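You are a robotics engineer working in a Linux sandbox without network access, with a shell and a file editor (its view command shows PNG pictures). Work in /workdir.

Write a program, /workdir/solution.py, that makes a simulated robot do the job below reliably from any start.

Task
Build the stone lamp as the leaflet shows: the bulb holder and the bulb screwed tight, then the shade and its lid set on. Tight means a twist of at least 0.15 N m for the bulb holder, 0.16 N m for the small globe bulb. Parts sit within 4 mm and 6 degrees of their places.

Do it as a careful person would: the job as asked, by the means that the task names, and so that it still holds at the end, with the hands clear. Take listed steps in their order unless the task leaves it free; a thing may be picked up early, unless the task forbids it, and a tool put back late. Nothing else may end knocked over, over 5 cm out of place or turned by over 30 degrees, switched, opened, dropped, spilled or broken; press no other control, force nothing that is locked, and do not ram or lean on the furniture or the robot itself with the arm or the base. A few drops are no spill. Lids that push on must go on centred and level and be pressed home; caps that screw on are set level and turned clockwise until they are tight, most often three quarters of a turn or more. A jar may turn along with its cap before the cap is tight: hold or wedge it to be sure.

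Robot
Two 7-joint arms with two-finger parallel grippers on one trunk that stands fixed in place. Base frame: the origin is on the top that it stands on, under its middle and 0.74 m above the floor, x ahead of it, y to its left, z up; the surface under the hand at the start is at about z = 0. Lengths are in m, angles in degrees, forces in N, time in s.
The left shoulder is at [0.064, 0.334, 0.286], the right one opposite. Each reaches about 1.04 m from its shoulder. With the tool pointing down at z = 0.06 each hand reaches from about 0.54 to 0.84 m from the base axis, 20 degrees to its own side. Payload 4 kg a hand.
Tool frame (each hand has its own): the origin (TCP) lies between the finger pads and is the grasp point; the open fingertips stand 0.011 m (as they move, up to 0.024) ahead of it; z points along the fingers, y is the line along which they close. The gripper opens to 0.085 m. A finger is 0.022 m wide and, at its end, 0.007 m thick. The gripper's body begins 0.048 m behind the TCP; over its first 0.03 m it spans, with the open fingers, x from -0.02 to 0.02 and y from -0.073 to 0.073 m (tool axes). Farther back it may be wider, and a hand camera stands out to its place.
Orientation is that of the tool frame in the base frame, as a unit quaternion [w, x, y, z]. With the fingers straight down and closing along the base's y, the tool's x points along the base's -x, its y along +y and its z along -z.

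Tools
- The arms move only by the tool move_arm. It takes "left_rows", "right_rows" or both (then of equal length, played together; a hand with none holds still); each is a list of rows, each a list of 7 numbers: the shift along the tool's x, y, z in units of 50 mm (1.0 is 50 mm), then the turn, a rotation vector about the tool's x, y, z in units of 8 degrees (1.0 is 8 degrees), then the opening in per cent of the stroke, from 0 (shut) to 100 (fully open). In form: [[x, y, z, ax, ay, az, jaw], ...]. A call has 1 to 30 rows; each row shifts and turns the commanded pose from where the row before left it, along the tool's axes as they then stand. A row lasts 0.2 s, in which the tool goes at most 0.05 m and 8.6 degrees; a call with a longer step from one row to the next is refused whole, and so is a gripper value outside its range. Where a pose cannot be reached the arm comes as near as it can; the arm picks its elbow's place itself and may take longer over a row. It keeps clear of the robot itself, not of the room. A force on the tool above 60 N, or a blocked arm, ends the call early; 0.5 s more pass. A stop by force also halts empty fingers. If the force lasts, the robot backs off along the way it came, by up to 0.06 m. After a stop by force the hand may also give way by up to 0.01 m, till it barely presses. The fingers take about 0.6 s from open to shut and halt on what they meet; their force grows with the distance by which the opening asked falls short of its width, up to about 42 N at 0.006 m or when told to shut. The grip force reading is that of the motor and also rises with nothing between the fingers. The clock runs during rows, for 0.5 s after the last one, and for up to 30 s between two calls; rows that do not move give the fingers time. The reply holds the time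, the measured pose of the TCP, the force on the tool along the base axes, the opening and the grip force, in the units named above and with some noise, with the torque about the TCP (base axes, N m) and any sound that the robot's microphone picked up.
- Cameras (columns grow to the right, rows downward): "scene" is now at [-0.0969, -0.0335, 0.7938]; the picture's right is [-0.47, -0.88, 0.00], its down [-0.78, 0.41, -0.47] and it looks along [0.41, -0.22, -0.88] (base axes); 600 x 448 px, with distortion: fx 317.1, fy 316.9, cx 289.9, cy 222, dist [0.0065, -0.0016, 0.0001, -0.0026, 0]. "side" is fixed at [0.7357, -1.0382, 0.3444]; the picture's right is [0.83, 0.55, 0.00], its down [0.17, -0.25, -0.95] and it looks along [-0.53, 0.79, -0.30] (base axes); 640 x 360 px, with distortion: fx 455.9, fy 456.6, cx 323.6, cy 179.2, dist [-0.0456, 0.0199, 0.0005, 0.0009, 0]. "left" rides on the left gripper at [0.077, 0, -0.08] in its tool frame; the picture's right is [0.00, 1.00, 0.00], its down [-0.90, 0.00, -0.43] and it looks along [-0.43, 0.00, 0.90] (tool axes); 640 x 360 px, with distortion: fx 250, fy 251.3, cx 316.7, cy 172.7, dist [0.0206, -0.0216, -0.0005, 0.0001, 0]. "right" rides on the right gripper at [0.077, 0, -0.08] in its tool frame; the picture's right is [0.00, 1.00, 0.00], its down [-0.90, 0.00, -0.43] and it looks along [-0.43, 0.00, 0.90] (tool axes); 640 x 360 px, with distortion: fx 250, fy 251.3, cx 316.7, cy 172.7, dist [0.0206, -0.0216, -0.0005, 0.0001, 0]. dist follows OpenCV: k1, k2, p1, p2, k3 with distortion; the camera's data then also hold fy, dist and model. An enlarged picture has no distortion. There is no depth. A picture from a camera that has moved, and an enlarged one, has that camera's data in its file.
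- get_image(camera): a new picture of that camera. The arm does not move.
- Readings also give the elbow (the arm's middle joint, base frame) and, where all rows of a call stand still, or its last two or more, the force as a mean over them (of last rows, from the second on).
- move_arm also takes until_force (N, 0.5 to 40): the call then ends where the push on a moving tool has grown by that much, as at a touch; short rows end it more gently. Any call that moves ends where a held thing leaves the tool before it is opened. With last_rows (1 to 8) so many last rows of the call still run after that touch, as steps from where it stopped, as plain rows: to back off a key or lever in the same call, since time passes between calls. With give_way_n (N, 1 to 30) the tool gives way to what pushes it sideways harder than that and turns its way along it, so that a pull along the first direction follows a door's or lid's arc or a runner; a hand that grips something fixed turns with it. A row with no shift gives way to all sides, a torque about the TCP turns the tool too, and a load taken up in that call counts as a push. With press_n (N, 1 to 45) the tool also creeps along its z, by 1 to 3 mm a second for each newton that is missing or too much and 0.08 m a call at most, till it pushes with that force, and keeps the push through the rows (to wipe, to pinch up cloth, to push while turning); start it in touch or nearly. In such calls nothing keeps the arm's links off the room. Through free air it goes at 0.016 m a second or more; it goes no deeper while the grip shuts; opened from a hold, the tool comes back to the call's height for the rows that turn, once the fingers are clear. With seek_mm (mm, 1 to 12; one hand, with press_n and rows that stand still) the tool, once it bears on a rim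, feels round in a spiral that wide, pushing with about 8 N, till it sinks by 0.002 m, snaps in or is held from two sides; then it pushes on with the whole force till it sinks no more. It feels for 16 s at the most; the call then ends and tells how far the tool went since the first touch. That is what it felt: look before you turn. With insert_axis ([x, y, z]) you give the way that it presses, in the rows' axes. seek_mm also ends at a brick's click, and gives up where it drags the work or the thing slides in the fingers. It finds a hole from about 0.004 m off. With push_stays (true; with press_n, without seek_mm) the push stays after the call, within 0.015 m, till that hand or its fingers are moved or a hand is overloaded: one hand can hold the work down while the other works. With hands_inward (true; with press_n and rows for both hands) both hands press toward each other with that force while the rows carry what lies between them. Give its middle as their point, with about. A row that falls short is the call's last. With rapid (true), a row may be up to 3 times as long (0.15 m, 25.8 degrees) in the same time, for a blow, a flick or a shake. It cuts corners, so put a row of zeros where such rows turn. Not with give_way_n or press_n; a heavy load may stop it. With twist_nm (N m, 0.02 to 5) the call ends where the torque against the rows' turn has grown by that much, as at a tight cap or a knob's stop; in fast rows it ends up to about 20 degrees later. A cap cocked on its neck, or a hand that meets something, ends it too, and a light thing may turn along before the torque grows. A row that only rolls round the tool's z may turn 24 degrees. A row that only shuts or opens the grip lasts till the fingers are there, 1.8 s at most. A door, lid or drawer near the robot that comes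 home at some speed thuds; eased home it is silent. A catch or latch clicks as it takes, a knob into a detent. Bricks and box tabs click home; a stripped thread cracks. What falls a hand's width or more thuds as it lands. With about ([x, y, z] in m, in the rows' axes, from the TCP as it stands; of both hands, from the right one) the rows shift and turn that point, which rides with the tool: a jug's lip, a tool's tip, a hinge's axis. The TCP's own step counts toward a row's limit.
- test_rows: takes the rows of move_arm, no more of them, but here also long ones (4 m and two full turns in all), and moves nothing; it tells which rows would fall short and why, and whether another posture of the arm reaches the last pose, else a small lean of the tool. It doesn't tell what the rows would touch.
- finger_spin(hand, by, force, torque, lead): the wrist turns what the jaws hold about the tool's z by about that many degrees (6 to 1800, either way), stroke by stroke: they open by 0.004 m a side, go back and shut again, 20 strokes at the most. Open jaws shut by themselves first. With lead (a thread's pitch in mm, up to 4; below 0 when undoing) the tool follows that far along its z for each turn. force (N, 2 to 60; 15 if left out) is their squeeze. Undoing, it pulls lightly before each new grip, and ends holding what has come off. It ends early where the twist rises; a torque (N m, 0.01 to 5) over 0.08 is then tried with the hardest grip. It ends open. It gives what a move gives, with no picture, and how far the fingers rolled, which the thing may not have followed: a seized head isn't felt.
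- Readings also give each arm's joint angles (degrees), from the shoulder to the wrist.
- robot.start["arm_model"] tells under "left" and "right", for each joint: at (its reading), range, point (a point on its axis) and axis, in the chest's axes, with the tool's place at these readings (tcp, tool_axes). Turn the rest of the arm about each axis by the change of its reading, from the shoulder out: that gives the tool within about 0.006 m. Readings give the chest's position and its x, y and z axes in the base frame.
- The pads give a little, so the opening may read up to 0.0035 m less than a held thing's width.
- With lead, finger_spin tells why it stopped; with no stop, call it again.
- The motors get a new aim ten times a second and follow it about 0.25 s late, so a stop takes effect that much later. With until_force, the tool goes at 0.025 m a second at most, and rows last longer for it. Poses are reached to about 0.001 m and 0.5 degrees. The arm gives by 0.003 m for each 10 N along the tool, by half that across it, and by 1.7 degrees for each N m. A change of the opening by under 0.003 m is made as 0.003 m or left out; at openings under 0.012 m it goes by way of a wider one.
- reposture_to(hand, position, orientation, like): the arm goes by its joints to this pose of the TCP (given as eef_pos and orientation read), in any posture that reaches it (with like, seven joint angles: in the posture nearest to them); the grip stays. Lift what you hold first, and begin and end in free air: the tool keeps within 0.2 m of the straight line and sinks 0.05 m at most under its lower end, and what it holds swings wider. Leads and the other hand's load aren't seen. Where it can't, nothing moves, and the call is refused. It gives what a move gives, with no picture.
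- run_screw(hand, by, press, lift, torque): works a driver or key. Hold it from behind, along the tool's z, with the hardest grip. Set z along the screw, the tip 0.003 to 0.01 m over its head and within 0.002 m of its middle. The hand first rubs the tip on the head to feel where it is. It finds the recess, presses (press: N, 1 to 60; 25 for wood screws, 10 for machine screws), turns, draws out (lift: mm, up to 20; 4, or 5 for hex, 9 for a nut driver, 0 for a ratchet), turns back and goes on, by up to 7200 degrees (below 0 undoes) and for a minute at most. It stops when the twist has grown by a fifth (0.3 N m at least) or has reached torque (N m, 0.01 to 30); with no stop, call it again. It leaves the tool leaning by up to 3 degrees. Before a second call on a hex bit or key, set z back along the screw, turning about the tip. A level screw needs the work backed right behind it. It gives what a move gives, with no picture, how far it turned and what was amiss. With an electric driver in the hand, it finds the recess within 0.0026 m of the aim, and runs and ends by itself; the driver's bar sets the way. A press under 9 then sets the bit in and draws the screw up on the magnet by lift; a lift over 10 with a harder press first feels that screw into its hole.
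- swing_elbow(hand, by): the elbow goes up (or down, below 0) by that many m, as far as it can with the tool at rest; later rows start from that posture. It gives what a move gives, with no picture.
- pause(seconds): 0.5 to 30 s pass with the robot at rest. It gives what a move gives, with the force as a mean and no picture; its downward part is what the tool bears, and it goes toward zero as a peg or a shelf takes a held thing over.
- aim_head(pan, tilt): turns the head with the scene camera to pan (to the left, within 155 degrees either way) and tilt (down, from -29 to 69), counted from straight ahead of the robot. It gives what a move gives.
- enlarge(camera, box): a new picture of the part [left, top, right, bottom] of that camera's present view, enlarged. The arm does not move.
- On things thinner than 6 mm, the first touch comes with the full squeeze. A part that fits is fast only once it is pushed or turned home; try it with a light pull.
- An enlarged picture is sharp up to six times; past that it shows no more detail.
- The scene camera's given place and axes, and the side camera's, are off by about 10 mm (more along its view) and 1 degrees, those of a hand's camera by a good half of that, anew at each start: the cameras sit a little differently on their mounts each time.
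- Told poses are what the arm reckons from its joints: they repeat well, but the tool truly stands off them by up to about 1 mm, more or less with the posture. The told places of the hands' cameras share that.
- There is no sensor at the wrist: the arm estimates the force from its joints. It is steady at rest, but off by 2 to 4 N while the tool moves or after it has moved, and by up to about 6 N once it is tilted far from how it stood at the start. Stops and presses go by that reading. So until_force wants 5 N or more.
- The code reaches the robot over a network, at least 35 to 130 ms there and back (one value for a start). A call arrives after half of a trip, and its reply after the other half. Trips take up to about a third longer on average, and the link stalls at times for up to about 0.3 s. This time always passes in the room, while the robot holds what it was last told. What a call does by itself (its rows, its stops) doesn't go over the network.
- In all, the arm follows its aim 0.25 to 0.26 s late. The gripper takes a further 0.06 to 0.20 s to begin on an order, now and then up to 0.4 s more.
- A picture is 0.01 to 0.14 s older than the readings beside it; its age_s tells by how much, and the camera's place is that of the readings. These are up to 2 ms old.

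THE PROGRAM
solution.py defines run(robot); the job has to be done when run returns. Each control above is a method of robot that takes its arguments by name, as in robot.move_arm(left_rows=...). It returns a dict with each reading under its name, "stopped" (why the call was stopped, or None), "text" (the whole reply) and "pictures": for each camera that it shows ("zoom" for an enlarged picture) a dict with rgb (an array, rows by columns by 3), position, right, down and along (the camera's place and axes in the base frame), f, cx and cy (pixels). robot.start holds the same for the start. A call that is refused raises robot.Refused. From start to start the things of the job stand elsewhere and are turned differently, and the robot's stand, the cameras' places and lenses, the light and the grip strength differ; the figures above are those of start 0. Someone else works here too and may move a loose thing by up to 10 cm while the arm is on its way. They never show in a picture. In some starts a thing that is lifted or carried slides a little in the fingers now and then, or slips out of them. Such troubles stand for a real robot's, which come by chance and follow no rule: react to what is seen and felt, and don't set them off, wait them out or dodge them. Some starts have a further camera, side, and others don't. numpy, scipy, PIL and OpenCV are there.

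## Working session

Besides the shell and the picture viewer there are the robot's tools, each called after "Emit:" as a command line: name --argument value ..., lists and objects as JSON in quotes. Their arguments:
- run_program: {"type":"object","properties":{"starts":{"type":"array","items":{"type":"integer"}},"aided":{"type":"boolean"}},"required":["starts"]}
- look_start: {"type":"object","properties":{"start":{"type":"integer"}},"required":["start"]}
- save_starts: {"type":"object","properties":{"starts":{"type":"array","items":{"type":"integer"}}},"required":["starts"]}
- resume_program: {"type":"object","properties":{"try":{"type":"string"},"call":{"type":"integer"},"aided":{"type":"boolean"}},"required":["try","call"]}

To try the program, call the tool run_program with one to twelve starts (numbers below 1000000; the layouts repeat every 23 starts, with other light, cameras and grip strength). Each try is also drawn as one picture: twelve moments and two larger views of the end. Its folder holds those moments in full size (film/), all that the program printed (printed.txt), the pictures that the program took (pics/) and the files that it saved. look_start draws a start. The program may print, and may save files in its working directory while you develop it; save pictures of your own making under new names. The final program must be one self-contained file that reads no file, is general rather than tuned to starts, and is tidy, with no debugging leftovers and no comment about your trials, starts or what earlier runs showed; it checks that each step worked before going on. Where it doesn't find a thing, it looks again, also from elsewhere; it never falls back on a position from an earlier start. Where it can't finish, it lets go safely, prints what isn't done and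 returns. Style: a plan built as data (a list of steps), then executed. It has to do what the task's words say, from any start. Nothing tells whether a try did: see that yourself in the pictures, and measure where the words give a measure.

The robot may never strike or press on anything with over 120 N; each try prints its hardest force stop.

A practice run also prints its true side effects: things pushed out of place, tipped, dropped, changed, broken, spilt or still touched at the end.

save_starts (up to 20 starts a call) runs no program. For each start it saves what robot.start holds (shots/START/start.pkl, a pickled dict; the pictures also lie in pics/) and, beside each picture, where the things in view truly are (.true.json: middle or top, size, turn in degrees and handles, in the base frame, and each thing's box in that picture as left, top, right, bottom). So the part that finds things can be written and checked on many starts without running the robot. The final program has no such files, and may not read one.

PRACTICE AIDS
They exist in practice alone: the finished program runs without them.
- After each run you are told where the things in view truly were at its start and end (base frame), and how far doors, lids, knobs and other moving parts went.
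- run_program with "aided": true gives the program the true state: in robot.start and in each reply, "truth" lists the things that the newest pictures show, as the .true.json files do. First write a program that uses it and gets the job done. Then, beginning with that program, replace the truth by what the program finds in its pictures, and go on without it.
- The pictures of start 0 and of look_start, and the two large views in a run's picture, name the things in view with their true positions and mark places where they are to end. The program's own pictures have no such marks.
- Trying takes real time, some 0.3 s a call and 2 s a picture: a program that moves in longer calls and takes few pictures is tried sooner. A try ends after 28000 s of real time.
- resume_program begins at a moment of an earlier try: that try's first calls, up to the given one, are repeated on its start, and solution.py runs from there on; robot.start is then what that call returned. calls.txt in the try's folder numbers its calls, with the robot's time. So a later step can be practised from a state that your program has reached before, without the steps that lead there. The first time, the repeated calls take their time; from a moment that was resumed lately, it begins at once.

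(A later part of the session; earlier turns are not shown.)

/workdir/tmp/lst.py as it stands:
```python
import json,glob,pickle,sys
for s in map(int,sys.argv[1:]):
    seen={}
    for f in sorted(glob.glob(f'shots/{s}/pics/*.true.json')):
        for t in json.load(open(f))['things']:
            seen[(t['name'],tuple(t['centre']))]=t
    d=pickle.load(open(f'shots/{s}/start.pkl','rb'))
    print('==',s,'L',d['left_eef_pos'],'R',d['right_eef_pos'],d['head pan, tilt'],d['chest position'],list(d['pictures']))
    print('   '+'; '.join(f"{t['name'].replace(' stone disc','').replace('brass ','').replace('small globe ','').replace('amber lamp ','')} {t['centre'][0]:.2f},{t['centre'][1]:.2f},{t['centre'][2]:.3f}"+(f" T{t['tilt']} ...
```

```bash
cd /workdir; python3 tmp/lst.py 20 21 22 23 24 25; cat > solution.py <<'E'
import numpy as np
def run(robot):
    r=robot.enlarge(camera='scene',box=[40,55,270,235])
    print(r['text']); print({k:(v if k!='rgb' else v.shape) for k,v in r['pictures']['zoom'].items()})
    for box in ([50,70,150,150],[120,60,220,140],[70,120,170,200],[150,110,250,190],[90,160,190,240],[230,160,320,230],[280,120,370,190]):
        robot.enlarge(camera='scene',box=box)
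    robot.enlarge(camera='left',box=[200,50,440,200])
    robot.enlarge(camera='right',box=[200,0,440,150])
E
```

```text
== 20 L [0.4527, -0.0743, 0.3673] R [0.4311, -0.5852, 0.3026] [-29.1, 50.1] [0.0001, 0.0001, 0.2857] ['scene', 'right', 'left', 'side']
   shade 0.46,-0.64,0.045 T14; blue 0.28,0.02,0.019; shade lid 0.40,-0.49,0.026; spacer 0.32,-0.63,0.005; spacer 0.37,-0.64,0.005; spacer 0.38,-0.43,0.017; spacer 0.42,-0.33,0.017; spacer 0.49,-0.51,0.017; bulb holder 0.29,-0.41,0.030; green 0.48,-0.07,0.019; lamp leaflet 0.63,-0.03,0.133 Y-90.0; purple 0.24,-0.13,0.014 T22; red 0.28,0.11,0.019; bulb 0.37,-0.38,0.026 T75; white 0.49,-0.21,0.019; yellow 0.44,0.13,0.013 T19
== 21 L [0.4524, -0.0846, 0.3108] R [0.3969, -0.4855, 0.3394] [-23.9, 50.3] [-0.0, 0.0002, 0.2857] ['scene', 'right', 'left', 'side']
   shade 0.52,-0.60,0.046 T16; blue 0.40,0.12,0.017 T25; shade lid 0.33,-0.65,0.014; spacer 0.32,-0.34,0.017; spacer 0.40,-0.34,0.017; spacer 0.41,-0.41,0.017; spacer 0.49,-0.25,0.017; spacer 0.52,-0.52,0.011 T41; bulb holder 0.31,-0.45,0.030; green 0.44,-0.01,0.019; lamp leaflet 0.62,-0.02,0.133 Y-90.0; purple 0.48,-0.11,0.019; red 0.26,0.10,0.019; bulb 0.42,-0.65,0.013 T75; white 0.24,-0.04,0.013 T23; yellow 0.47,0.10,0.019
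== 22 L [0.4035, 0.4912, 0.3426] R [0.3712, 0.0606, 0.3215] [14.9, 58.8] [-0.0001, 0.0001, 0.2858] ['scene', 'right', 'left', 'side']
   shade 0.44,-0.23,0.046 T18; blue 0.27,0.37,0.019; shade lid 0.39,0.01,0.026; spacer 0.37,-0.23,0.005; spacer 0.45,-0.01,0.017; spacer 0.47,0.09,0.017; spacer 0.52,0.01,0.005; spacer 0.54,0.13,0.005 T180; bulb holder 0.28,0.04,0.030; green 0.36,0.36,0.019; lamp base 0.34,0.18,0.092; purple 0.45,0.30,0.019; red 0.36,0.49,0.019; bulb 0.49,-0.11,0.026 T75; white 0.46,0.46,0.019; yellow 0.25,0.51,0.016 T27
== 23 L [0.4589, -0.0292, 0.3678] R [0.4346, -0.5637, 0.3593] [-16.2, 58.7] [-0.0, -0.0001, 0.2857] ['scene', 'right', 'left', 'side']
   shade 0.38,-0.34,0.051; blue 0.28,-0.36,0.019; shade lid 0.50,-0.59,0.026; spacer 0.36,-0.63,0.005; spacer 0.40,-0.42,0.017; spacer 0.42,-0.53,0.017; spacer 0.46,-0.50,0.017; spacer 0.50,-0.47,0.017; bulb holder 0.30,-0.45,0.030; green 0.41,-0.01,0.019; lamp leaflet 0.63,-0.03,0.133 Y-90.0; purple 0.47,-0.08,0.019; red 0.30,0.04,0.019; bulb 0.43,-0.60,0.025 T75; white 0.24,-0.05,0.014 T25; yellow 0.32,0.14,0.007
== 24 L [0.4227, 0.6152, 0.294] R [0.3724, 0.0538, 0.3058] [30.2, 68.2] [0.0001, -0.0, 0.2858] ['scene', 'right', 'left', 'side']
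   shade 0.39,0.12,0.051; blue 0.16,0.41,0.019; shade lid 0.43,-0.10,0.021 T20; spacer 0.26,0.18,0.017; spacer 0.31,0.19,0.017; spacer 0.35,0.04,0.017; spacer 0.36,-0.17,0.005; spacer 0.38,0.19,0.017; bulb holder 0.19,0.01,0.030; green 0.34,0.48,0.019; lamp leaflet 0.53,0.46,0.133 Y-90.0; purple 0.37,0.40,0.019; red 0.37,0.60,0.019; bulb 0.25,0.10,0.025 T75; white 0.26,0.48,0.019; yellow 0.16,0.49,0.019
== 25 L [0.1711, 0.6621, 0.3484] R [0.3758, 0.0191, 0.3058] [25.4, 64.3] [0.0, -0.0, 0.2859] ['scene', 'right', 'left', 'side']
   shade 0.29,-0.15,0.039; blue 0.16,0.46,0.019; shade lid 0.29,0.06,0.026; spacer 0.28,0.16,0.017; spacer 0.35,0.23,0.017; spacer 0.36,0.01,0.017; spacer 0.36,0.07,0.017; spacer 0.39,0.18,0.017; bulb holder 0.20,0.07,0.030; green 0.38,0.43,0.019; grey project board 0.28,0.25,0.014; purple 0.39,0.29,0.019; red 0.23,0.64,0.013 T14; bulb 0.23,-0.03,0.031 T98; white 0.14,0.57,0.015 T28; yellow 0.36,0.58,0.019
```

Emit:
run_program --starts '[7]'

```text
start 7: the program ran to its end; ended at 1 s after 10 calls; force stops 0; side effects: none; picture: runs/003_start7/film.png
truly, at the start (base frame, m): green stone disc middle [0.145, 0.079, 0.017], turned -8.0 degrees; brass spacer middle [0.281, -0.407, 0.017], turned -17.0 degrees; red stone disc middle [0.369, 0.092, 0.019], turned -100.0 degrees; brass spacer middle [0.313, -0.367, 0.017], turned 106.0 degrees; blue stone disc middle [0.285, 0.13, 0.013], turned -36.0 degrees; brass spacer middle [0.386, -0.494, 0.017], turned -56.0 degrees; yellow stone disc middle [0.371, -0.176, 0.019], turned 169.0 degrees; brass spacer middle [0.294, -0.328, 0.017], turned 179.0 degrees; purple stone disc middle [0.176, -0.329, 0.019], turned -77.0 degrees; brass spacer middle [0.228,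 -0.376, 0.017], turned 108.0 degrees; white stone disc middle [0.198, -0.077, 0.019], turned -155.0 degrees; amber lamp shade middle [0.378, -0.64, 0.039], turned -153.0 degrees; brass shade lid middle [0.292, -0.478, 0.026], turned -90.0 degrees; bulb holder middle [0.205, -0.451, 0.03], turned 22.0 degrees; small globe bulb middle [0.375, -0.37, 0.025], turned -103.0 degrees; lamp leaflet middle [0.527, -0.03, 0.133], turned -90.0 degrees
truly, at the end (base frame, m): green stone disc middle [0.145, 0.079, 0.017], turned -8.0 degrees; brass spacer middle [0.281, -0.407, 0.017], turned -17.0 degrees; red stone disc middle [0.369, 0.092, 0.019], turned -100.0 degrees; brass spacer middle [0.313, -0.367, 0.017], turned 106.0 degrees; blue stone disc middle [0.285, 0.13, 0.013], turned -36.0 degrees; brass spacer middle [0.386, -0.494, 0.017], turned -56.0 degrees; yellow stone disc middle [0.371, -0.176, 0.019], turned 169.0 degrees; brass spacer middle [0.294, -0.328, 0.017], turned 179.0 degrees; purple stone disc middle [0.176, -0.329, 0.019], turned -77.0 degrees; brass spacer middle [0.228, -0.376, 0.017], turned 108.0 degrees; white stone disc middle [0.198, -0.077, 0.019], turned -155.0 degrees; amber lamp shade middle [0.378, -0.64, 0.039], turned -153.0 degrees; brass shade lid middle [0.292, -0.478, 0.026], turned -90.0 degrees; bulb holder middle [0.205, -0.451, 0.03], turned 22.0 degrees; small globe bulb middle [0.375, -0.37, 0.025], turned -103.0 degrees; lamp leaflet middle [0.527, -0.03, 0.133], turned -90.0 degrees
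2.49 times; it has an f, cx and cy of its own
{'position': array([-0.1048, -0.0366,  0.7894]), 'right': array([-0.5532, -0.833 ,  0.    ]), 'down': array([-0.7587,  0.5039, -0.4129]), 'along': array([ 0.3439, -0.2284, -0.9108]), 'f': 718.1, 'cx': 631.7, 'cy': 414.5, 'age_s': 0.045, 'rgb': (447, 600, 3)}
```

```bash
cd /workdir; ls -R runs/003_start7; cat runs/003_start7/calls.txt; grep -h -A0 -o '{"name": "\(lamp base\|grey project board\)[^}]*}' shots/*/pics/*.true.json | head -8; cat shots/*/pics/*.true.json | grep -o '"name": "[^"]*"' | sort | uniq -c
```

```text
runs/003_start7:
calls.txt
film
film.png
pics
printed.txt
solution.py

runs/003_start7/film:
00_0s.png
01_0s.png
02_0s.png
03_0s.png
04_0s.png
05_0s.png
06_1s.png
07_1s.png
08_1s.png
09_1s.png
10_1s.png
11_1s.png

runs/003_start7/pics:
000_left.json
000_left.png
000_right.json
000_right.png
000_scene.json
000_scene.png
000_side.json
000_side.png
001_zoom.json
001_zoom.png
002_zoom.json
002_zoom.png
003_zoom.json
003_zoom.png
004_zoom.json
004_zoom.png
005_zoom.json
005_zoom.png
006_zoom.json
006_zoom.png
007_zoom.json
007_zoom.png
008_zoom.json
008_zoom.png
009_zoom.json
009_zoom.png
010_zoom.json
010_zoom.png
1 0.1 s enlarge
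2 0.2 s enlarge
3 0.3 s enlarge
4 0.5 s enlarge
5 0.6 s enlarge
6 0.7 s enlarge
7 0.8 s enlarge
8 0.9 s enlarge
9 1.0 s enlarge
10 1.1 s enlarge
{"name": "lamp base", "centre": [0.345, 0.185, 0.092], "size": [0.13, 0.13, 0.16], "yaw": -90.0, "tilt": 0, "foot_top_z": [0.012, 0.172], "box": [-7, 18, 154, 117]}
--
{"name": "lamp base", "centre": [0.345, 0.185, 0.092], "size": [0.13, 0.13, 0.16], "yaw": -90.0, "tilt": 0, "foot_top_z": [0.012, 0.172], "box": [359, 34, 466, 133]}
--
{"name": "lamp base", "centre": [0.345, 0.185, 0.092], "size": [0.13, 0.13, 0.16], "yaw": -90.0, "tilt": 0, "foot_top_z": [0.012, 0.172], "box": [252, 194, 295, 244]}
--
{"name": "lamp base", "centre": [0.345, 0.185, 0.092], "size": [0.13, 0.13, 0.16], "yaw": -90.0, "tilt": 0, "foot_top_z": [0.012, 0.172], "box": [289, 142, 342, 216]}
--
    112 "name": "amber lamp shade"
    112 "name": "blue stone disc"
    112 "name": "brass shade lid"
    560 "name": "brass spacer"
    112 "name": "bulb holder"
    112 "name": "green stone disc"
      4 "name": "grey project board"
      4 "name": "lamp base"
    104 "name": "lamp leaflet"
    112 "name": "purple stone disc"
    112 "name": "red stone disc"
    112 "name": "small globe bulb"
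    112 "name": "white stone disc"
    112 "name": "yellow stone disc"
```

View /workdir/runs/003_start7/pics/001_zoom.png

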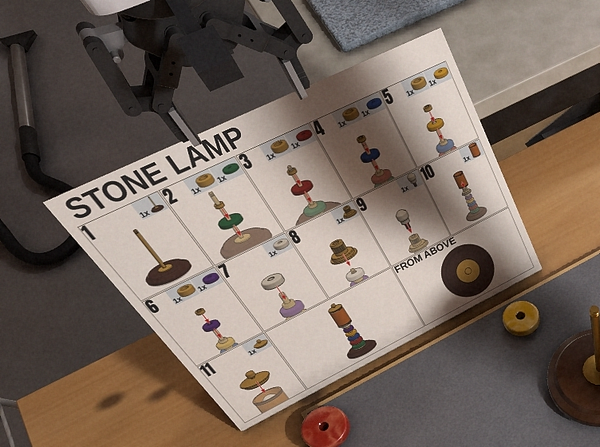

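```bash
cd /workdir; cat shots/25/pics/000_scene.true.json | grep -o '{"name": "grey[^}]*}'; python3 -c "
import cv2,numpy as np
ims=[cv2.imread(f'runs/003_start7/pics/00{i}_zoom.png') for i in range(2,8)]
print([i.shape for i in ims])
ims=[cv2.resize(i,(600,448)) for i in ims]
cv2.imwrite(f'tmp/a.png',np.vstack([np.hstack(ims[:3]),np.hstack(ims[3:])]))
"
```

```text
{"name": "grey project board", "centre": [0.28, 0.25, 0.014], "size": [0.72, 0.26, 0.028], "yaw": -90.0, "tilt": 0, "foot_top_z": [0.0, 0.028], "box": [160, 136, 401, 293]}
[(447, 600, 3), (447, 600, 3), (447, 600, 3), (447, 600, 3), (447, 600, 3), (447, 600, 3)]
```

View /workdir/tmp/a.png

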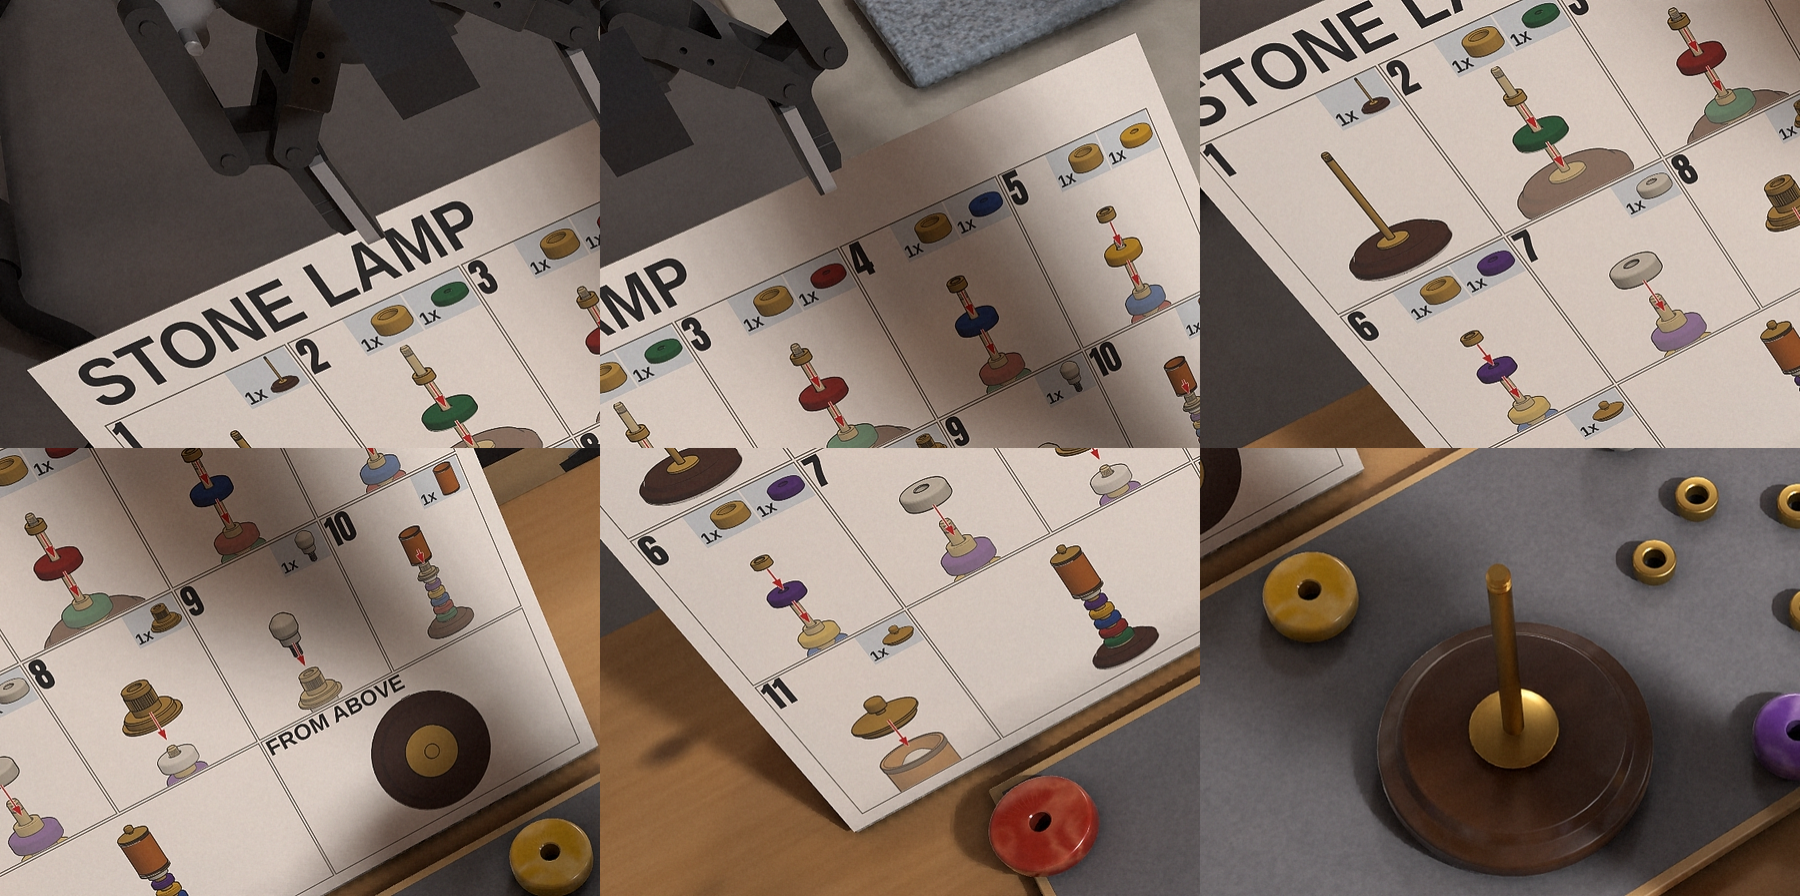

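```bash
cd /workdir; cat > tmp/leaf.py <<'E'
import json,glob,pickle,cv2,numpy as np,collections
sz=collections.defaultdict(set)
ims=[]
for s in range(28):
    for f in sorted(glob.glob(f'shots/{s}/pics/*.true.json')):
        for t in json.load(open(f))['things']:
            sz[t['name']].add(tuple(t['size']))
    T=json.load(open(f'shots/{s}/pics/000_scene.true.json'))['things']
    l=[t for t in T if 'leaflet' in t['name']]
    if not l or s>22: continue
    c=np.array(l[0]['centre'])
    p=pickle.load(open(f'shots/{s}/start.pkl','rb'))['pictures']['scene']
    P=np.array([[c[0]+.05,c[1]+.21,.265],[c[0]+.05,c[1]-.21,.265],[c[0]-.097,c[1]-.21,0],[c[0]-.097,c[1]+.21,0]])
    d=P-p['position']; z=d@p['along']; uv=np.c_[p['cx']+p['f']*(d@p['right'])/z,p['cy']+p['f']*(d@p['down'])/z]
    H=cv2.getPerspectiveTransform(uv.astype('f4'),np.array([[15,15],[285,15],[285,205],[15,205]],'f4'))
    im=cv2.warpPerspective(p['rgb'][...,::-1],H,(300,220),flags=cv2.INTER_CUBIC); cv2.putText(im,str(s),(0,215),0,.6,(0,0,255),2); ims.append(im)
print(dict(sz))
while len(ims)%6: ims.append(ims[0]*0)
cv2.imwrite('tmp/a.png',np.vstack([np.hstack(ims[i:i+6]) for i in range(0,len(ims),6)]))
E
python3 tmp/leaf.py
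```

```text
{'green stone disc': {(0.058, 0.058, 0.013)}, 'brass spacer': {(0.022, 0.022, 0.009)}, 'red stone disc': {(0.054, 0.054, 0.013)}, 'blue stone disc': {(0.05, 0.05, 0.013)}, 'yellow stone disc': {(0.046, 0.046, 0.013)}, 'purple stone disc': {(0.042, 0.042, 0.013)}, 'white stone disc': {(0.038, 0.038, 0.013)}, 'amber lamp shade': {(0.058, 0.058, 0.078)}, 'brass shade lid': {(0.058, 0.058, 0.028)}, 'bulb holder': {(0.059, 0.059, 0.036)}, 'small globe bulb': {(0.033, 0.033, 0.058)}, 'lamp leaflet': {(0.42, 0.193, 0.265)}, 'lamp base': {(0.13, 0.13, 0.16)}, 'grey project board': {(0.72, 0.26, 0.028)}}
```

View /workdir/tmp/a.png

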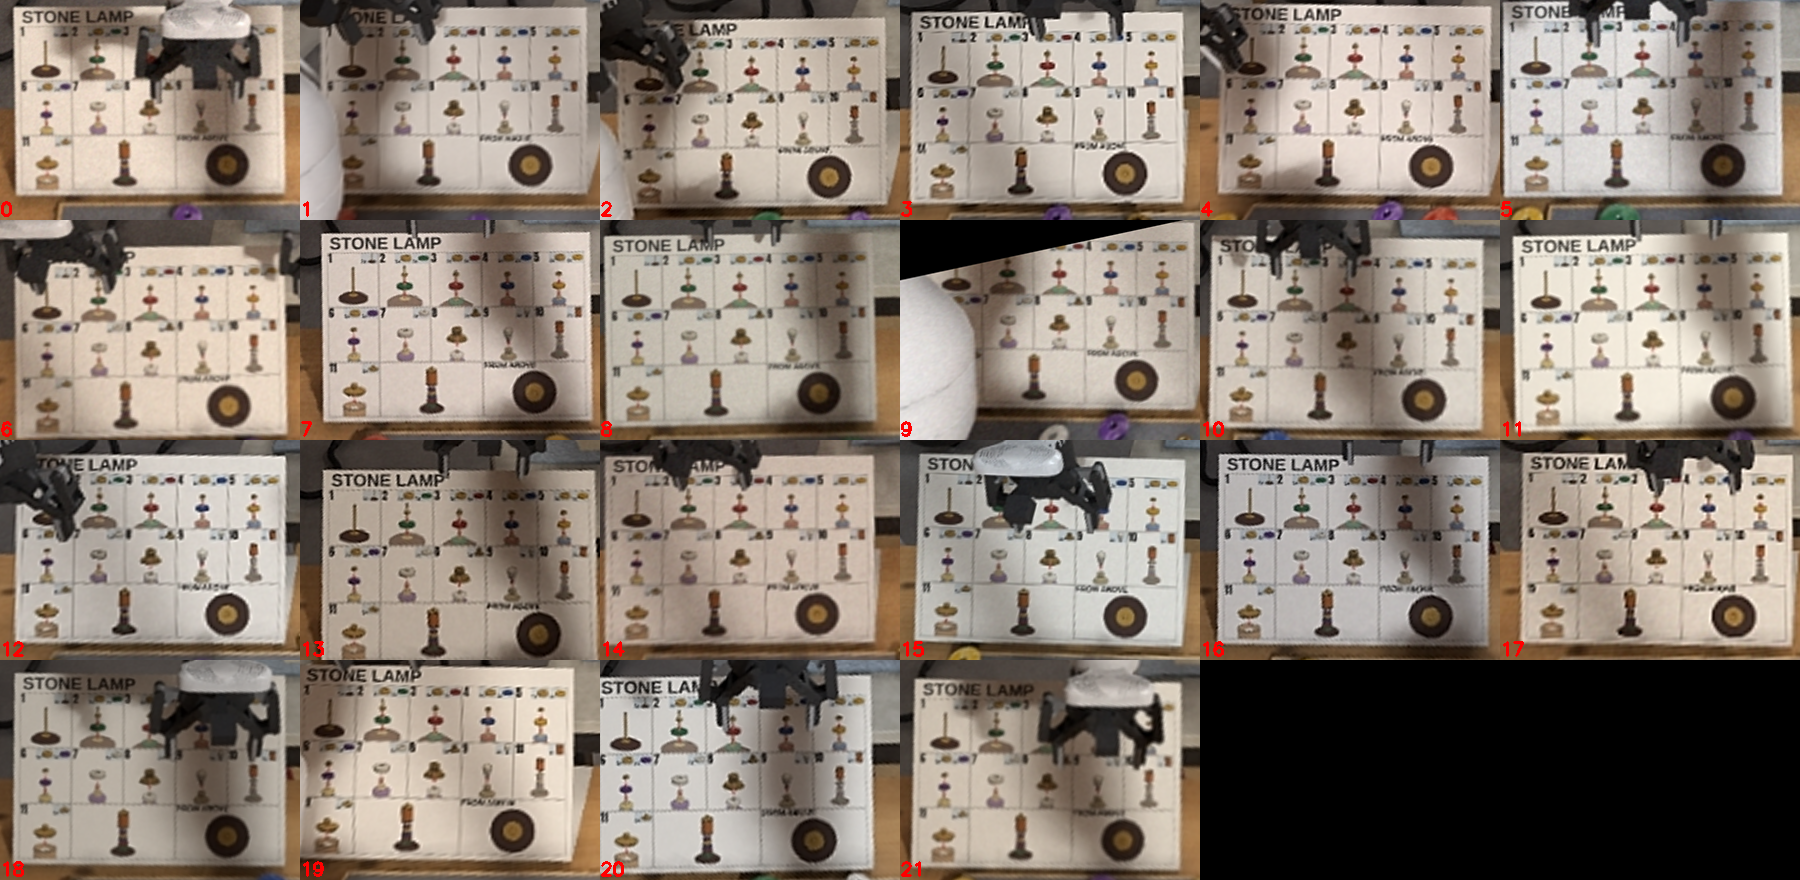

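```bash
cd /workdir; cat > tmp/base.py <<'E'
import time
import numpy as np
from scipy.spatial.transform import Rotation as Rot
def quat(R):
    x,y,z,w=Rot.from_matrix(R).as_quat(); return [float(w),float(x),float(y),float(z)]
def mat(q): return Rot.from_quat([q[1],q[2],q[3],q[0]]).as_matrix()
def down(yaw,tilt=0):
    return Rot.from_euler('z',yaw,degrees=True).as_matrix()@np.diag([-1.,1,-1])@Rot.from_euler('y',tilt,degrees=True).as_matrix()
def pose(r,h): return np.array(r[h+'_eef_pos']),mat(r[h+'_orientation'])
def rows(p,R,p1,R1,jaw,step=0.04,ang=8.):
    w=Rot.from_matrix(R.T@R1).as_rotvec()
    n=int(max(1,np.ceil(np.linalg.norm(p1-p)/step),np.ceil(np.degrees(np.linalg.norm(w))/ang)))
    out=[]
    for i in range(n):
        Ri=R@Rot.from_rotvec(w*i/n).as_matrix()
        out.append([*(Ri.T@(p1-p)/n/.05),*(np.degrees(w)/n/8),jaw])
    return [[float(v) for v in r] for r in out]
E
cat tmp/base.py > solution.py; cat >> solution.py <<'E'
def run(robot):
    r=robot.start
    print([m for m in dir(robot) if not m.startswith('_')])
    p,R=pose(r,'right')
    for tgt in ([.205,-.451,.04],[.25,-.451,.04],[.30,-.451,.04],[.25,-.22,.2],[.15,0,.03],[.3,-.2,.03]):
        t=time.time()
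        a=robot.test_rows(right_rows=rows(p,R,np.array(tgt),R,100))
        print(tgt,time.time()-t,a.keys(),a['text'])
    t=time.time()
    r=robot.move_arm(right_rows=rows(p,R,np.array([.36,-.42,.16]),R,100))
    print(time.time()-t,r['text'],r['pictures'].keys())
    t=time.time()
    r=robot.enlarge(camera='right',box=[160,0,480,180]); print(time.time()-t,r['text'],r.keys())
    t=time.time()
    r=robot.get_image(camera='right'); print(time.time()-t,r['text'])
    t=time.time()
    r=robot.pause(seconds=.5); print(time.time()-t,r['text'])
    p,R=pose(r,'right')
    t=time.time()
    r=robot.reposture_to(hand='right',position=[.36,-.42,.2],orientation=quat(down(90)));print(time.time()-t,r['text'])
    r=robot.get_image(camera='right')
    r=robot.get_image(camera='side')
    r=robot.enlarge(camera='side',box=[200,0,520,180])
    r=robot.get_image(camera='scene')
E
```

```text
(no output)
```

Emit:
run_program --starts '[7]' --aided true

```text
start 7: the program ran to its end; ended at 8 s after 15 calls; force stops 0; side effects: none; picture: runs/004_start7/film.png
truly, at the start (base frame, m): green stone disc middle [0.145, 0.079, 0.017], turned -8.0 degrees; brass spacer middle [0.281, -0.407, 0.017], turned -17.0 degrees; red stone disc middle [0.369, 0.092, 0.019], turned -100.0 degrees; brass spacer middle [0.313, -0.367, 0.017], turned 106.0 degrees; blue stone disc middle [0.285, 0.13, 0.013], turned -36.0 degrees; brass spacer middle [0.386, -0.494, 0.017], turned -56.0 degrees; yellow stone disc middle [0.371, -0.176, 0.019], turned 169.0 degrees; brass spacer middle [0.294, -0.328, 0.017], turned 179.0 degrees; purple stone disc middle [0.176, -0.329, 0.019], turned -77.0 degrees; brass spacer middle [0.228, -0.376, 0.017], turned 108.0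 degrees; white stone disc middle [0.198, -0.077, 0.019], turned -155.0 degrees; amber lamp shade middle [0.378, -0.64, 0.039], turned -153.0 degrees; brass shade lid middle [0.292, -0.478, 0.026], turned -90.0 degrees; bulb holder middle [0.205, -0.451, 0.03], turned 22.0 degrees; small globe bulb middle [0.375, -0.37, 0.025], turned -103.0 degrees; lamp leaflet middle [0.527, -0.03, 0.133], turned -90.0 degrees
truly, at the end (base frame, m): green stone disc middle [0.145, 0.079, 0.017], turned -8.0 degrees; brass spacer middle [0.281, -0.407, 0.017], turned -17.0 degrees; red stone disc middle [0.369, 0.092, 0.019], turned -100.0 degrees; brass spacer middle [0.313, -0.367, 0.017], turned 106.0 degrees; blue stone disc middle [0.285, 0.13, 0.013], turned -36.0 degrees; brass spacer middle [0.386, -0.494, 0.017], turned -56.0 degrees; yellow stone disc middle [0.371, -0.176, 0.019], turned 169.0 degrees; brass spacer middle [0.294, -0.328, 0.017], turned 179.0 degrees; purple stone disc middle [0.176, -0.329, 0.019], turned -77.0 degrees; brass spacer middle [0.228, -0.376, 0.017], turned 108.0 degrees; white stone disc middle [0.198, -0.077, 0.019], turned -155.0 degrees; amber lamp shade middle [0.378, -0.64, 0.039], turned -153.0 degrees; brass shade lid middle [0.292, -0.478, 0.026], turned -90.0 degrees; bulb holder middle [0.205, -0.451, 0.03], turned 22.0 degrees; small globe bulb middle [0.375, -0.37, 0.025], turned -103.0 degrees; grey project board middle [0.28, -0.25, 0.014], turned -90.0 degrees
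3, 0.0, 0.1]
left_torque: [0.01, -0.03, -0.01]
left_opening: 0.0853
left_gripper_force: 0.0
left_joint angles: [35.5, 32.3, -12.8, 52.0, 6.9, 96.2, 134.3]
left_elbow: [0.245, 0.2041, 0.6421]
right_eef_pos: [0.3594, -0.4204, 0.1595]
right_orientation: [0.0, 0.0, 1.0, 0.0]
right_contact_force: [-0.9, -0.1, 1.3]
right_torque: [0.03, -0.12, 0.07]
right_opening: 0.0853
right_gripper_force: 0.0
right_joint angles: [19.4, 15.5, 44.5, 124.2, -15.2, 45.6, -145.2]
right_elbow: [0.1729, -0.2981, 0.6901]
right joints allow a turn about the tool's z of: [90.0, -360.0]
chest position: [0.0, 0.0001, 0.2857]
chest axes: [[1.0, 0.0, 0.0], [0.0, 1.0, 0.0], [0.0, 0.0, 1.0]]
head pan, tilt: [-33.6, 65.6] dict_keys([])
0.3558180332183838 2.00 times; it has an f, cx and cy of its own dict_keys(['stopped', 'text', '2.00 times; it has an f, cx and cy of its own', 'truth', 'pictures'])
0.3391566276550293 taken
0.22026419639587402 t: 3.6
left_eef_pos: [0.459, -0.0238, 0.3676]
left_orientation: [0.0, 0.0, 1.0, 0.0]
left_contact_force: [-0.3, 0.0, 0.0]
left_mean force: [-0.23, -0.03, 0.0]
left_torque: [0.01, -0.02, -0.01]
left_opening: 0.0853
left_gripper_force: 0.0
left_joint angles: [35.5, 32.4, -12.8, 52.0, 6.9, 96.3, 134.3]
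left_elbow: [0.2458, 0.2041, 0.6421]
right_eef_pos: [0.3596, -0.4205, 0.1599]
right_orientation: [0.0, 0.0, 1.0, 0.0]
right_contact_force: [-0.9, -0.1, 1.4]
right_mean force: [-0.93, -0.13, 1.37]
right_torque: [0.01, -0.13, 0.05]
right_opening: 0.0853
right_gripper_force: 0.0
right_joint angles: [19.4, 15.4, 44.6, 124.2, -15.2, 45.7, -145.2]
right_elbow: [0.172, -0.2979, 0.69]
chest position: [0.0, 0.0001, 0.2857]
chest axes: [[1.0, 0.0, 0.0], [0.0, 1.0, 0.0], [0.0, 0.0, 1.0]]
head pan, tilt: [-33.6, 65.6]
0.8698694705963135 t: 7.9
left_eef_pos: [0.459, -0.0238, 0.3676]
left_orientation: [0.0, 0.0, 1.0, 0.0]
left_contact_force: [-0.2, 0.0, 0.0]
left_torque: [0.02, -0.01, -0.01]
left_opening: 0.0853
left_gripper_force: 0.1
left_joint angles: [35.5, 32.4, -12.8, 52.0, 6.9, 96.3, 134.3]
left_elbow: [0.2458, 0.2041, 0.6421]
right_eef_pos: [0.3598, -0.4199, 0.1998]
right_orientation: [0.001, 0.707, -0.707, -0.002]
right_contact_force: [-1.0, 0.7, 1.0]
right_torque: [-0.02, -0.21, -0.07]
right_opening: 0.0853
right_gripper_force: 0.0
right_joint angles: [-27.1, 9.4, -11.5, 118.4, 2.3, 52.6, -75.7]
right_elbow: [0.1182, -0.3661, 0.7012]
chest position: [0.0, 0.0001, 0.2857]
chest axes: [[1.0, 0.0, 0.0], [0.0, 1.0, 0.0], [0.0, 0.0, 1.0]]
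head pan, tilt: [-33.6, 65.6]
```

```bash
cd /workdir; head -c 5000 runs/004_start7/printed.txt; ls runs/004_start7/pics; cat > tmp/mont.py <<'E'
import sys,cv2,numpy as np
# mont.py out cols width files...
out,cols,w=sys.argv[1],int(sys.argv[2]),int(sys.argv[3])
ims=[]
for f in sys.argv[4:]:
    i=cv2.imread(f); h=int(w*360/640); s=min(w/i.shape[1],h/i.shape[0]); i=cv2.resize(i,None,fx=s,fy=s,interpolation=cv2.INTER_AREA if s<1 else cv2.INTER_CUBIC)
    c=np.zeros((h,w,3),np.uint8); c[:i.shape[0],:i.shape[1]]=i[:h,:w]; cv2.putText(c,f.split('/')[-1][:-4],(3,14),0,.45,(0,255,255),1); ims.append(c)
while len(ims)%cols: ims.append(ims[0]*0)
cv2.imwrite(out,np.vstack([np.hstack(ims[i:i+cols]) for i in range(0,len(ims),cols)]))
E
python3 tmp/mont.py tmp/a.png 2 640 $(ls runs/004_start7/pics/*.png | grep -v 000_)
```

```text
['Refused', 'start']
[0.205, -0.451, 0.04] 0.16936659812927246 dict_keys(['stopped', 'text', 'right hand would fall short', 'truth', 'pictures']) right hand would fall short: row 9, 10 (row 9: joint 4 at its end (1 is at the shoulder); short by 0.022 m and 0.0 degrees; no clear posture reaches the last pose from here; it does with the tool turned by [0.0, 15.0, 0.0] degrees about the base axes)
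[0.25, -0.451, 0.04] 0.17295622825622559 dict_keys(['stopped', 'text', 'right hand would fall short', 'truth', 'pictures']) right hand would fall short: row 9 (row 9: joint 4 at its end (1 is at the shoulder); short by 0.017 m and 0.0 degrees; another posture of the arm reaches the last pose)
[0.3, -0.451, 0.04] 0.06369543075561523 dict_keys(['stopped', 'text', 'every row is in reach', 'truth', 'pictures']) every row is in reach
[0.25, -0.22, 0.2] 0.06439733505249023 dict_keys(['stopped', 'text', 'every row is in reach', 'truth', 'pictures']) every row is in reach
[0.15, 0, 0.03] 0.14741158485412598 dict_keys(['stopped', 'text', 'right hand would fall short', 'truth', 'pictures']) right hand would fall short: row 14, 15, 16 (row 14: the arm would meet the robot's body; short by 0.022 m and 0.0 degrees; another posture of the arm reaches the last pose)
[0.3, -0.2, 0.03] 0.06857442855834961 dict_keys(['stopped', 'text', 'every row is in reach', 'truth', 'pictures']) every row is in reach
0.348496675491333 t: 2.3
left_eef_pos: [0.4589, -0.0238, 0.3679]
left_orientation: [0.001, 0.0, 1.0, 0.0]
left_contact_force: [-0.3, 0.0, 0.1]
left_torque: [0.01, -0.03, -0.01]
left_opening: 0.0853
left_gripper_force: 0.0
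left_joint angles: [35.5, 32.3, -12.8, 52.0, 6.9, 96.2, 134.3]
left_elbow: [0.245, 0.2041, 0.6421]
right_eef_pos: [0.3594, -0.4204, 0.1595]
right_orientation: [0.0, 0.0, 1.0, 0.0]
right_contact_force: [-0.9, -0.1, 1.3]
right_torque: [0.03, -0.12, 0.07]
right_opening: 0.0853
right_gripper_force: 0.0
right_joint angles: [19.4, 15.5, 44.5, 124.2, -15.2, 45.6, -145.2]
right_elbow: [0.1729, -0.2981, 0.6901]
right joints allow a turn about the tool's z of: [90.0, -360.0]
chest position: [0.0, 0.0001, 0.2857]
chest axes: [[1.0, 0.0, 0.0], [0.0, 1.0, 0.0], [0.0, 0.0, 1.0]]
head pan, tilt: [-33.6, 65.6] dict_keys([])
0.3558180332183838 2.00 times; it has an f, cx and cy of its own dict_keys(['stopped', 'text', '2.00 times; it has an f, cx and cy of its own', 'truth', 'pictures'])
0.3391566276550293 taken
0.22026419639587402 t: 3.6
left_eef_pos: [0.459, -0.0238, 0.3676]
left_orientation: [0.0, 0.0, 1.0, 0.0]
left_contact_force: [-0.3, 0.0, 0.0]
left_mean force: [-0.23, -0.03, 0.0]
left_torque: [0.01, -0.02, -0.01]
left_opening: 0.0853
left_gripper_force: 0.0
left_joint angles: [35.5, 32.4, -12.8, 52.0, 6.9, 96.3, 134.3]
left_elbow: [0.2458, 0.2041, 0.6421]
right_eef_pos: [0.3596, -0.4205, 0.1599]
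right_orientation: [0.0, 0.0, 1.0, 0.0]
right_contact_force: [-0.9, -0.1, 1.4]
right_mean force: [-0.93, -0.13, 1.37]
right_torque: [0.01, -0.13, 0.05]
right_opening: 0.0853
right_gripper_force: 0.0
right_joint angles: [19.4, 15.4, 44.6, 124.2, -15.2, 45.7, -145.2]
right_elbow: [0.172, -0.2979, 0.69]
chest position: [0.0, 0.0001, 0.2857]
chest axes: [[1.0, 0.0, 0.0], [0.0, 1.0, 0.0], [0.0, 0.0, 1.0]]
head pan, tilt: [-33.6, 65.6]
0.8698694705963135 t: 7.9
left_eef_pos: [0.459, -0.0238, 0.3676]
left_orientation: [0.0, 0.0, 1.0, 0.0]
left_contact_force: [-0.2, 0.0, 0.0]
left_torque: [0.02, -0.01, -0.01]
left_opening: 0.0853
left_gripper_force: 0.1
left_joint angles: [35.5, 32.4, -12.8, 52.0, 6.9, 96.3, 134.3]
left_elbow: [0.2458, 0.2041, 0.6421]
right_eef_pos: [0.3598, -0.4199, 0.1998]
right_orientation: [0.001, 0.707, -0.707, -0.002]
right_contact_force: [-1.0, 0.7, 1.0]
right_torque: [-0.02, -0.21, -0.07]
right_opening: 0.0853
right_gripper_force: 0.0
right_joint angles: [-27.1, 9.4, -11.5, 118.4, 2.3, 52.6, -75.7]
right_elbow: [0.1182, -0.3661, 0.7012]
chest position: [0.0, 0.0001, 0.2857]
chest axes: [[1.0, 0.0, 0.0], [0.0, 1.0, 0.0], [0.0, 0.0, 1.0]]
head pan, tilt: [-33.6, 65.6]
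000_left.json
000_left.png
000_right.json
000_right.png
000_scene.json
000_scene.png
000_side.json
000_side.png
008_zoom.json
008_zoom.png
009_right.json
009_right.png
013_right.json
013_right.png
014_side.json
014_side.png
015_zoom.json
015_zoom.png
016_scene.json
016_scene.png
```

View /workdir/tmp/a.png

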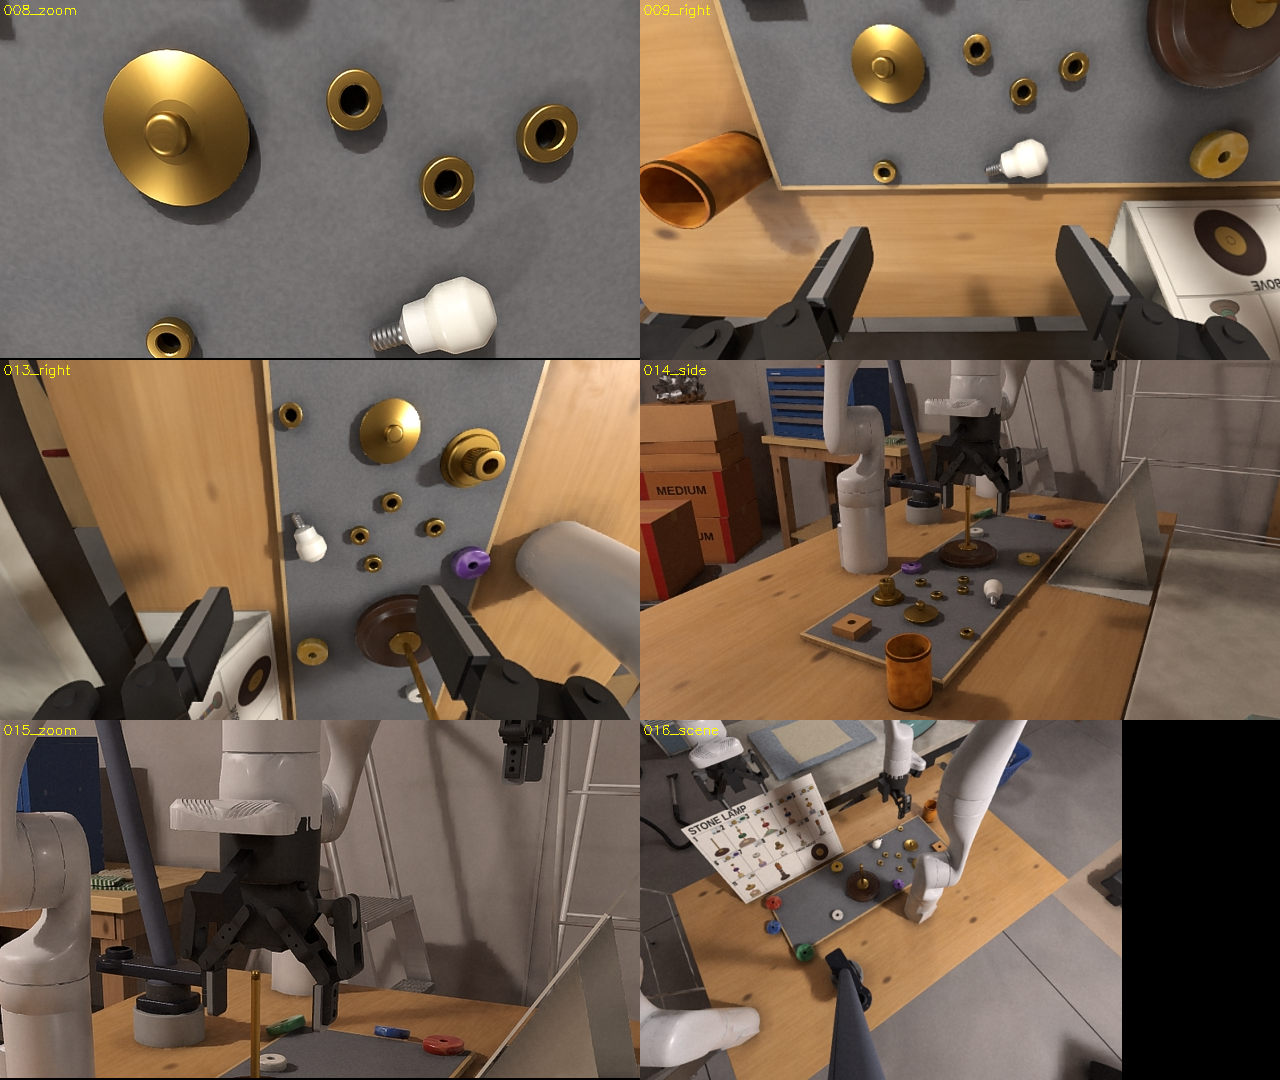

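```bash
cd /workdir; cat > tmp/k.py <<'E'
import pickle,numpy as np
from scipy.spatial.transform import Rotation as Rot
np.set_printoptions(precision=4,suppress=True)
for s in (0,1,5):
  d=pickle.load(open(f'shots/{s}/start.pkl','rb'))
  for h in('left','right'):
    m=d['arm_model'][h]; P=np.array(m['point']+[m['tcp']]);A=np.array(m['axis']);T=np.array(m['tool_axes'])
    for i in range(7):
        R=Rot.from_rotvec(A[i]/np.linalg.norm(A[i])*np.radians(-m['at'][i])).as_matrix()
        P[i+1:]=(P[i+1:]-P[i])@R.T+P[i]; A[i+1:]=A[i+1:]@R.T; T=T@R.T
    if s==0: print(h,'\n',P,'\n',A,'\n',T)
    else: print(P[[1,3,5,7]].ravel())
E
python3 tmp/k.py; python3 - <<'E'
import pickle,numpy as np
for s in range(0,28,3):
    d=pickle.load(open(f'/workdir/shots/{s}/start.pkl','rb'))
    from scipy.spatial.transform import Rotation as Rot
    for h in ('left','right'):
        p=d['pictures'][h]; q=d[h+'_orientation']; R=Rot.from_quat([*q[1:],q[0]]).as_matrix()
        print(s,h,p['f'],p['fy'],p['cx'],p['cy'],p['rgb'].shape,np.round(R.T@(p['position']-d[h+'_eef_pos']),4),np.round(R.T@p['along'],3),d['pictures']['scene']['f'],d['pictures']['scene']['rgb'].shape)
E
```

```text
left 
 [[ 0.06    0.33   -0.1283]
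 [ 0.0599  0.3354  0.    ]
 [ 0.0599  0.3418  0.2105]
 [ 0.06    0.3354  0.4209]
 [ 0.06    0.329   0.6293]
 [ 0.06    0.3289  0.7352]
 [ 0.06    0.3287  0.9026]
 [ 0.0599  0.3286  1.0447]] 
 [[ 0.      0.     -1.    ]
 [ 0.      1.      0.    ]
 [-0.0001 -0.      1.    ]
 [-0.      1.      0.    ]
 [-0.0001 -0.      1.    ]
 [-0.      1.      0.    ]
 [-0.0001 -0.      1.    ]] 
 [[-1.     -0.0001 -0.0001]
 [ 0.0001 -1.     -0.    ]
 [-0.0001 -0.      1.    ]]
right 
 [[ 0.06   -0.33   -0.1283]
 [ 0.06   -0.3354  0.    ]
 [ 0.0599 -0.3417  0.2104]
 [ 0.0599 -0.3353  0.4208]
 [ 0.06   -0.329   0.6293]
 [ 0.06   -0.3288  0.7352]
 [ 0.06   -0.3287  0.9027]
 [ 0.06   -0.3286  1.0447]] 
 [[ 0.      0.      1.    ]
 [ 0.0001  1.      0.    ]
 [ 0.0001  0.     -1.    ]
 [ 0.      1.     -0.    ]
 [ 0.      0.0001 -1.    ]
 [-0.0001  1.      0.0001]
 [-0.      0.0001 -1.    ]] 
 [[-1.     -0.0001  0.    ]
 [ 0.0001 -1.     -0.0001]
 [ 0.     -0.0001  1.    ]]
[0.06   0.3354 0.     0.06   0.3354 0.4208 0.06   0.3288 0.7352 0.0599
 0.3287 1.0447]
[ 0.06   -0.3354  0.      0.06   -0.3354  0.4208  0.06   -0.3288  0.7352
  0.0599 -0.3287  1.0447]
[0.06   0.3354 0.     0.06   0.3354 0.4207 0.06   0.3289 0.7351 0.06
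 0.3286 1.0446]
[ 0.06   -0.3354  0.      0.06   -0.3353  0.4208  0.06   -0.3289  0.7352
  0.0601 -0.3288  1.0447]
0 left 250.0 251.3 316.7 172.7 (360, 640, 3) [ 0.0774  0.0005 -0.0793] [-0.432  0.001  0.902] 317.1 (448, 600, 3)
0 right 250.0 251.3 316.7 172.7 (360, 640, 3) [ 0.0773 -0.0002 -0.0795] [-0.432  0.     0.902] 317.1 (448, 600, 3)
3 left 250.0 251.3 316.7 172.7 (360, 640, 3) [ 0.076   0.0003 -0.0793] [-0.431 -0.002  0.902] 259.7 (448, 600, 3)
3 right 250.0 251.3 316.7 172.7 (360, 640, 3) [ 0.0772  0.0003 -0.0802] [-0.43  -0.002  0.903] 259.7 (448, 600, 3)
6 left 250.0 251.3 316.7 172.7 (360, 640, 3) [ 0.0761 -0.0003 -0.079 ] [-0.431  0.001  0.902] 273.3 (448, 600, 3)
6 right 250.0 251.3 316.7 172.7 (360, 640, 3) [ 0.0746  0.0006 -0.0751] [-0.431  0.001  0.902] 273.3 (448, 600, 3)
9 left 250.0 251.3 316.7 172.7 (360, 640, 3) [ 0.0776  0.0012 -0.0793] [-0.432  0.001  0.902] 324.5 (448, 600, 3)
9 right 250.0 251.3 316.7 172.7 (360, 640, 3) [ 0.0773 -0.0004 -0.0795] [-0.432  0.001  0.902] 324.5 (448, 600, 3)
12 left 250.0 251.3 316.7 172.7 (360, 640, 3) [ 0.0764 -0.0006 -0.0791] [-0.432 -0.002  0.902] 279.2 (448, 600, 3)
12 right 250.0 251.3 316.7 172.7 (360, 640, 3) [ 0.0769  0.0004 -0.08  ] [-0.431 -0.001  0.902] 279.2 (448, 600, 3)
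15 left 250.0 251.3 316.7 172.7 (360, 640, 3) [ 0.0775  0.0007 -0.0792] [-0.43   0.     0.903] 305.1 (448, 600, 3)
15 right 250.0 251.3 316.7 172.7 (360, 640, 3) [ 0.0776 -0.0009 -0.08  ] [-0.43   0.001  0.903] 305.1 (448, 600, 3)
18 left 250.0 251.3 316.7 172.7 (360, 640, 3) [ 0.0775 -0.0006 -0.0793] [-0.431 -0.002  0.902] 302.8 (448, 600, 3)
18 right 250.0 251.3 316.7 172.7 (360, 640, 3) [ 0.0763 -0.0002 -0.08  ] [-0.431 -0.     0.902] 302.8 (448, 600, 3)
21 left 250.0 251.3 316.7 172.7 (360, 640, 3) [ 0.0762 -0.0006 -0.0789] [-0.429  0.001  0.903] 265.3 (448, 600, 3)
21 right 250.0 251.3 316.7 172.7 (360, 640, 3) [ 0.0772  0.0006 -0.0798] [-0.429  0.     0.904] 265.3 (448, 600, 3)
24 left 250.0 251.3 316.7 172.7 (360, 640, 3) [ 0.0764  0.0006 -0.0794] [-0.432  0.001  0.902] 258.3 (448, 600, 3)
24 right 250.0 251.3 316.7 172.7 (360, 640, 3) [ 0.0771 -0.0004 -0.0798] [-0.431  0.001  0.902] 258.3 (448, 600, 3)
27 left 250.0 251.3 316.7 172.7 (360, 640, 3) [ 0.0763  0.0008 -0.0792] [-0.43   0.001  0.903] 237.1 (448, 600, 3)
27 right 250.0 251.3 316.7 172.7 (360, 640, 3) [ 0.0773  0.0002 -0.0796] [-0.43   0.001  0.903] 237.1 (448, 600, 3)
```

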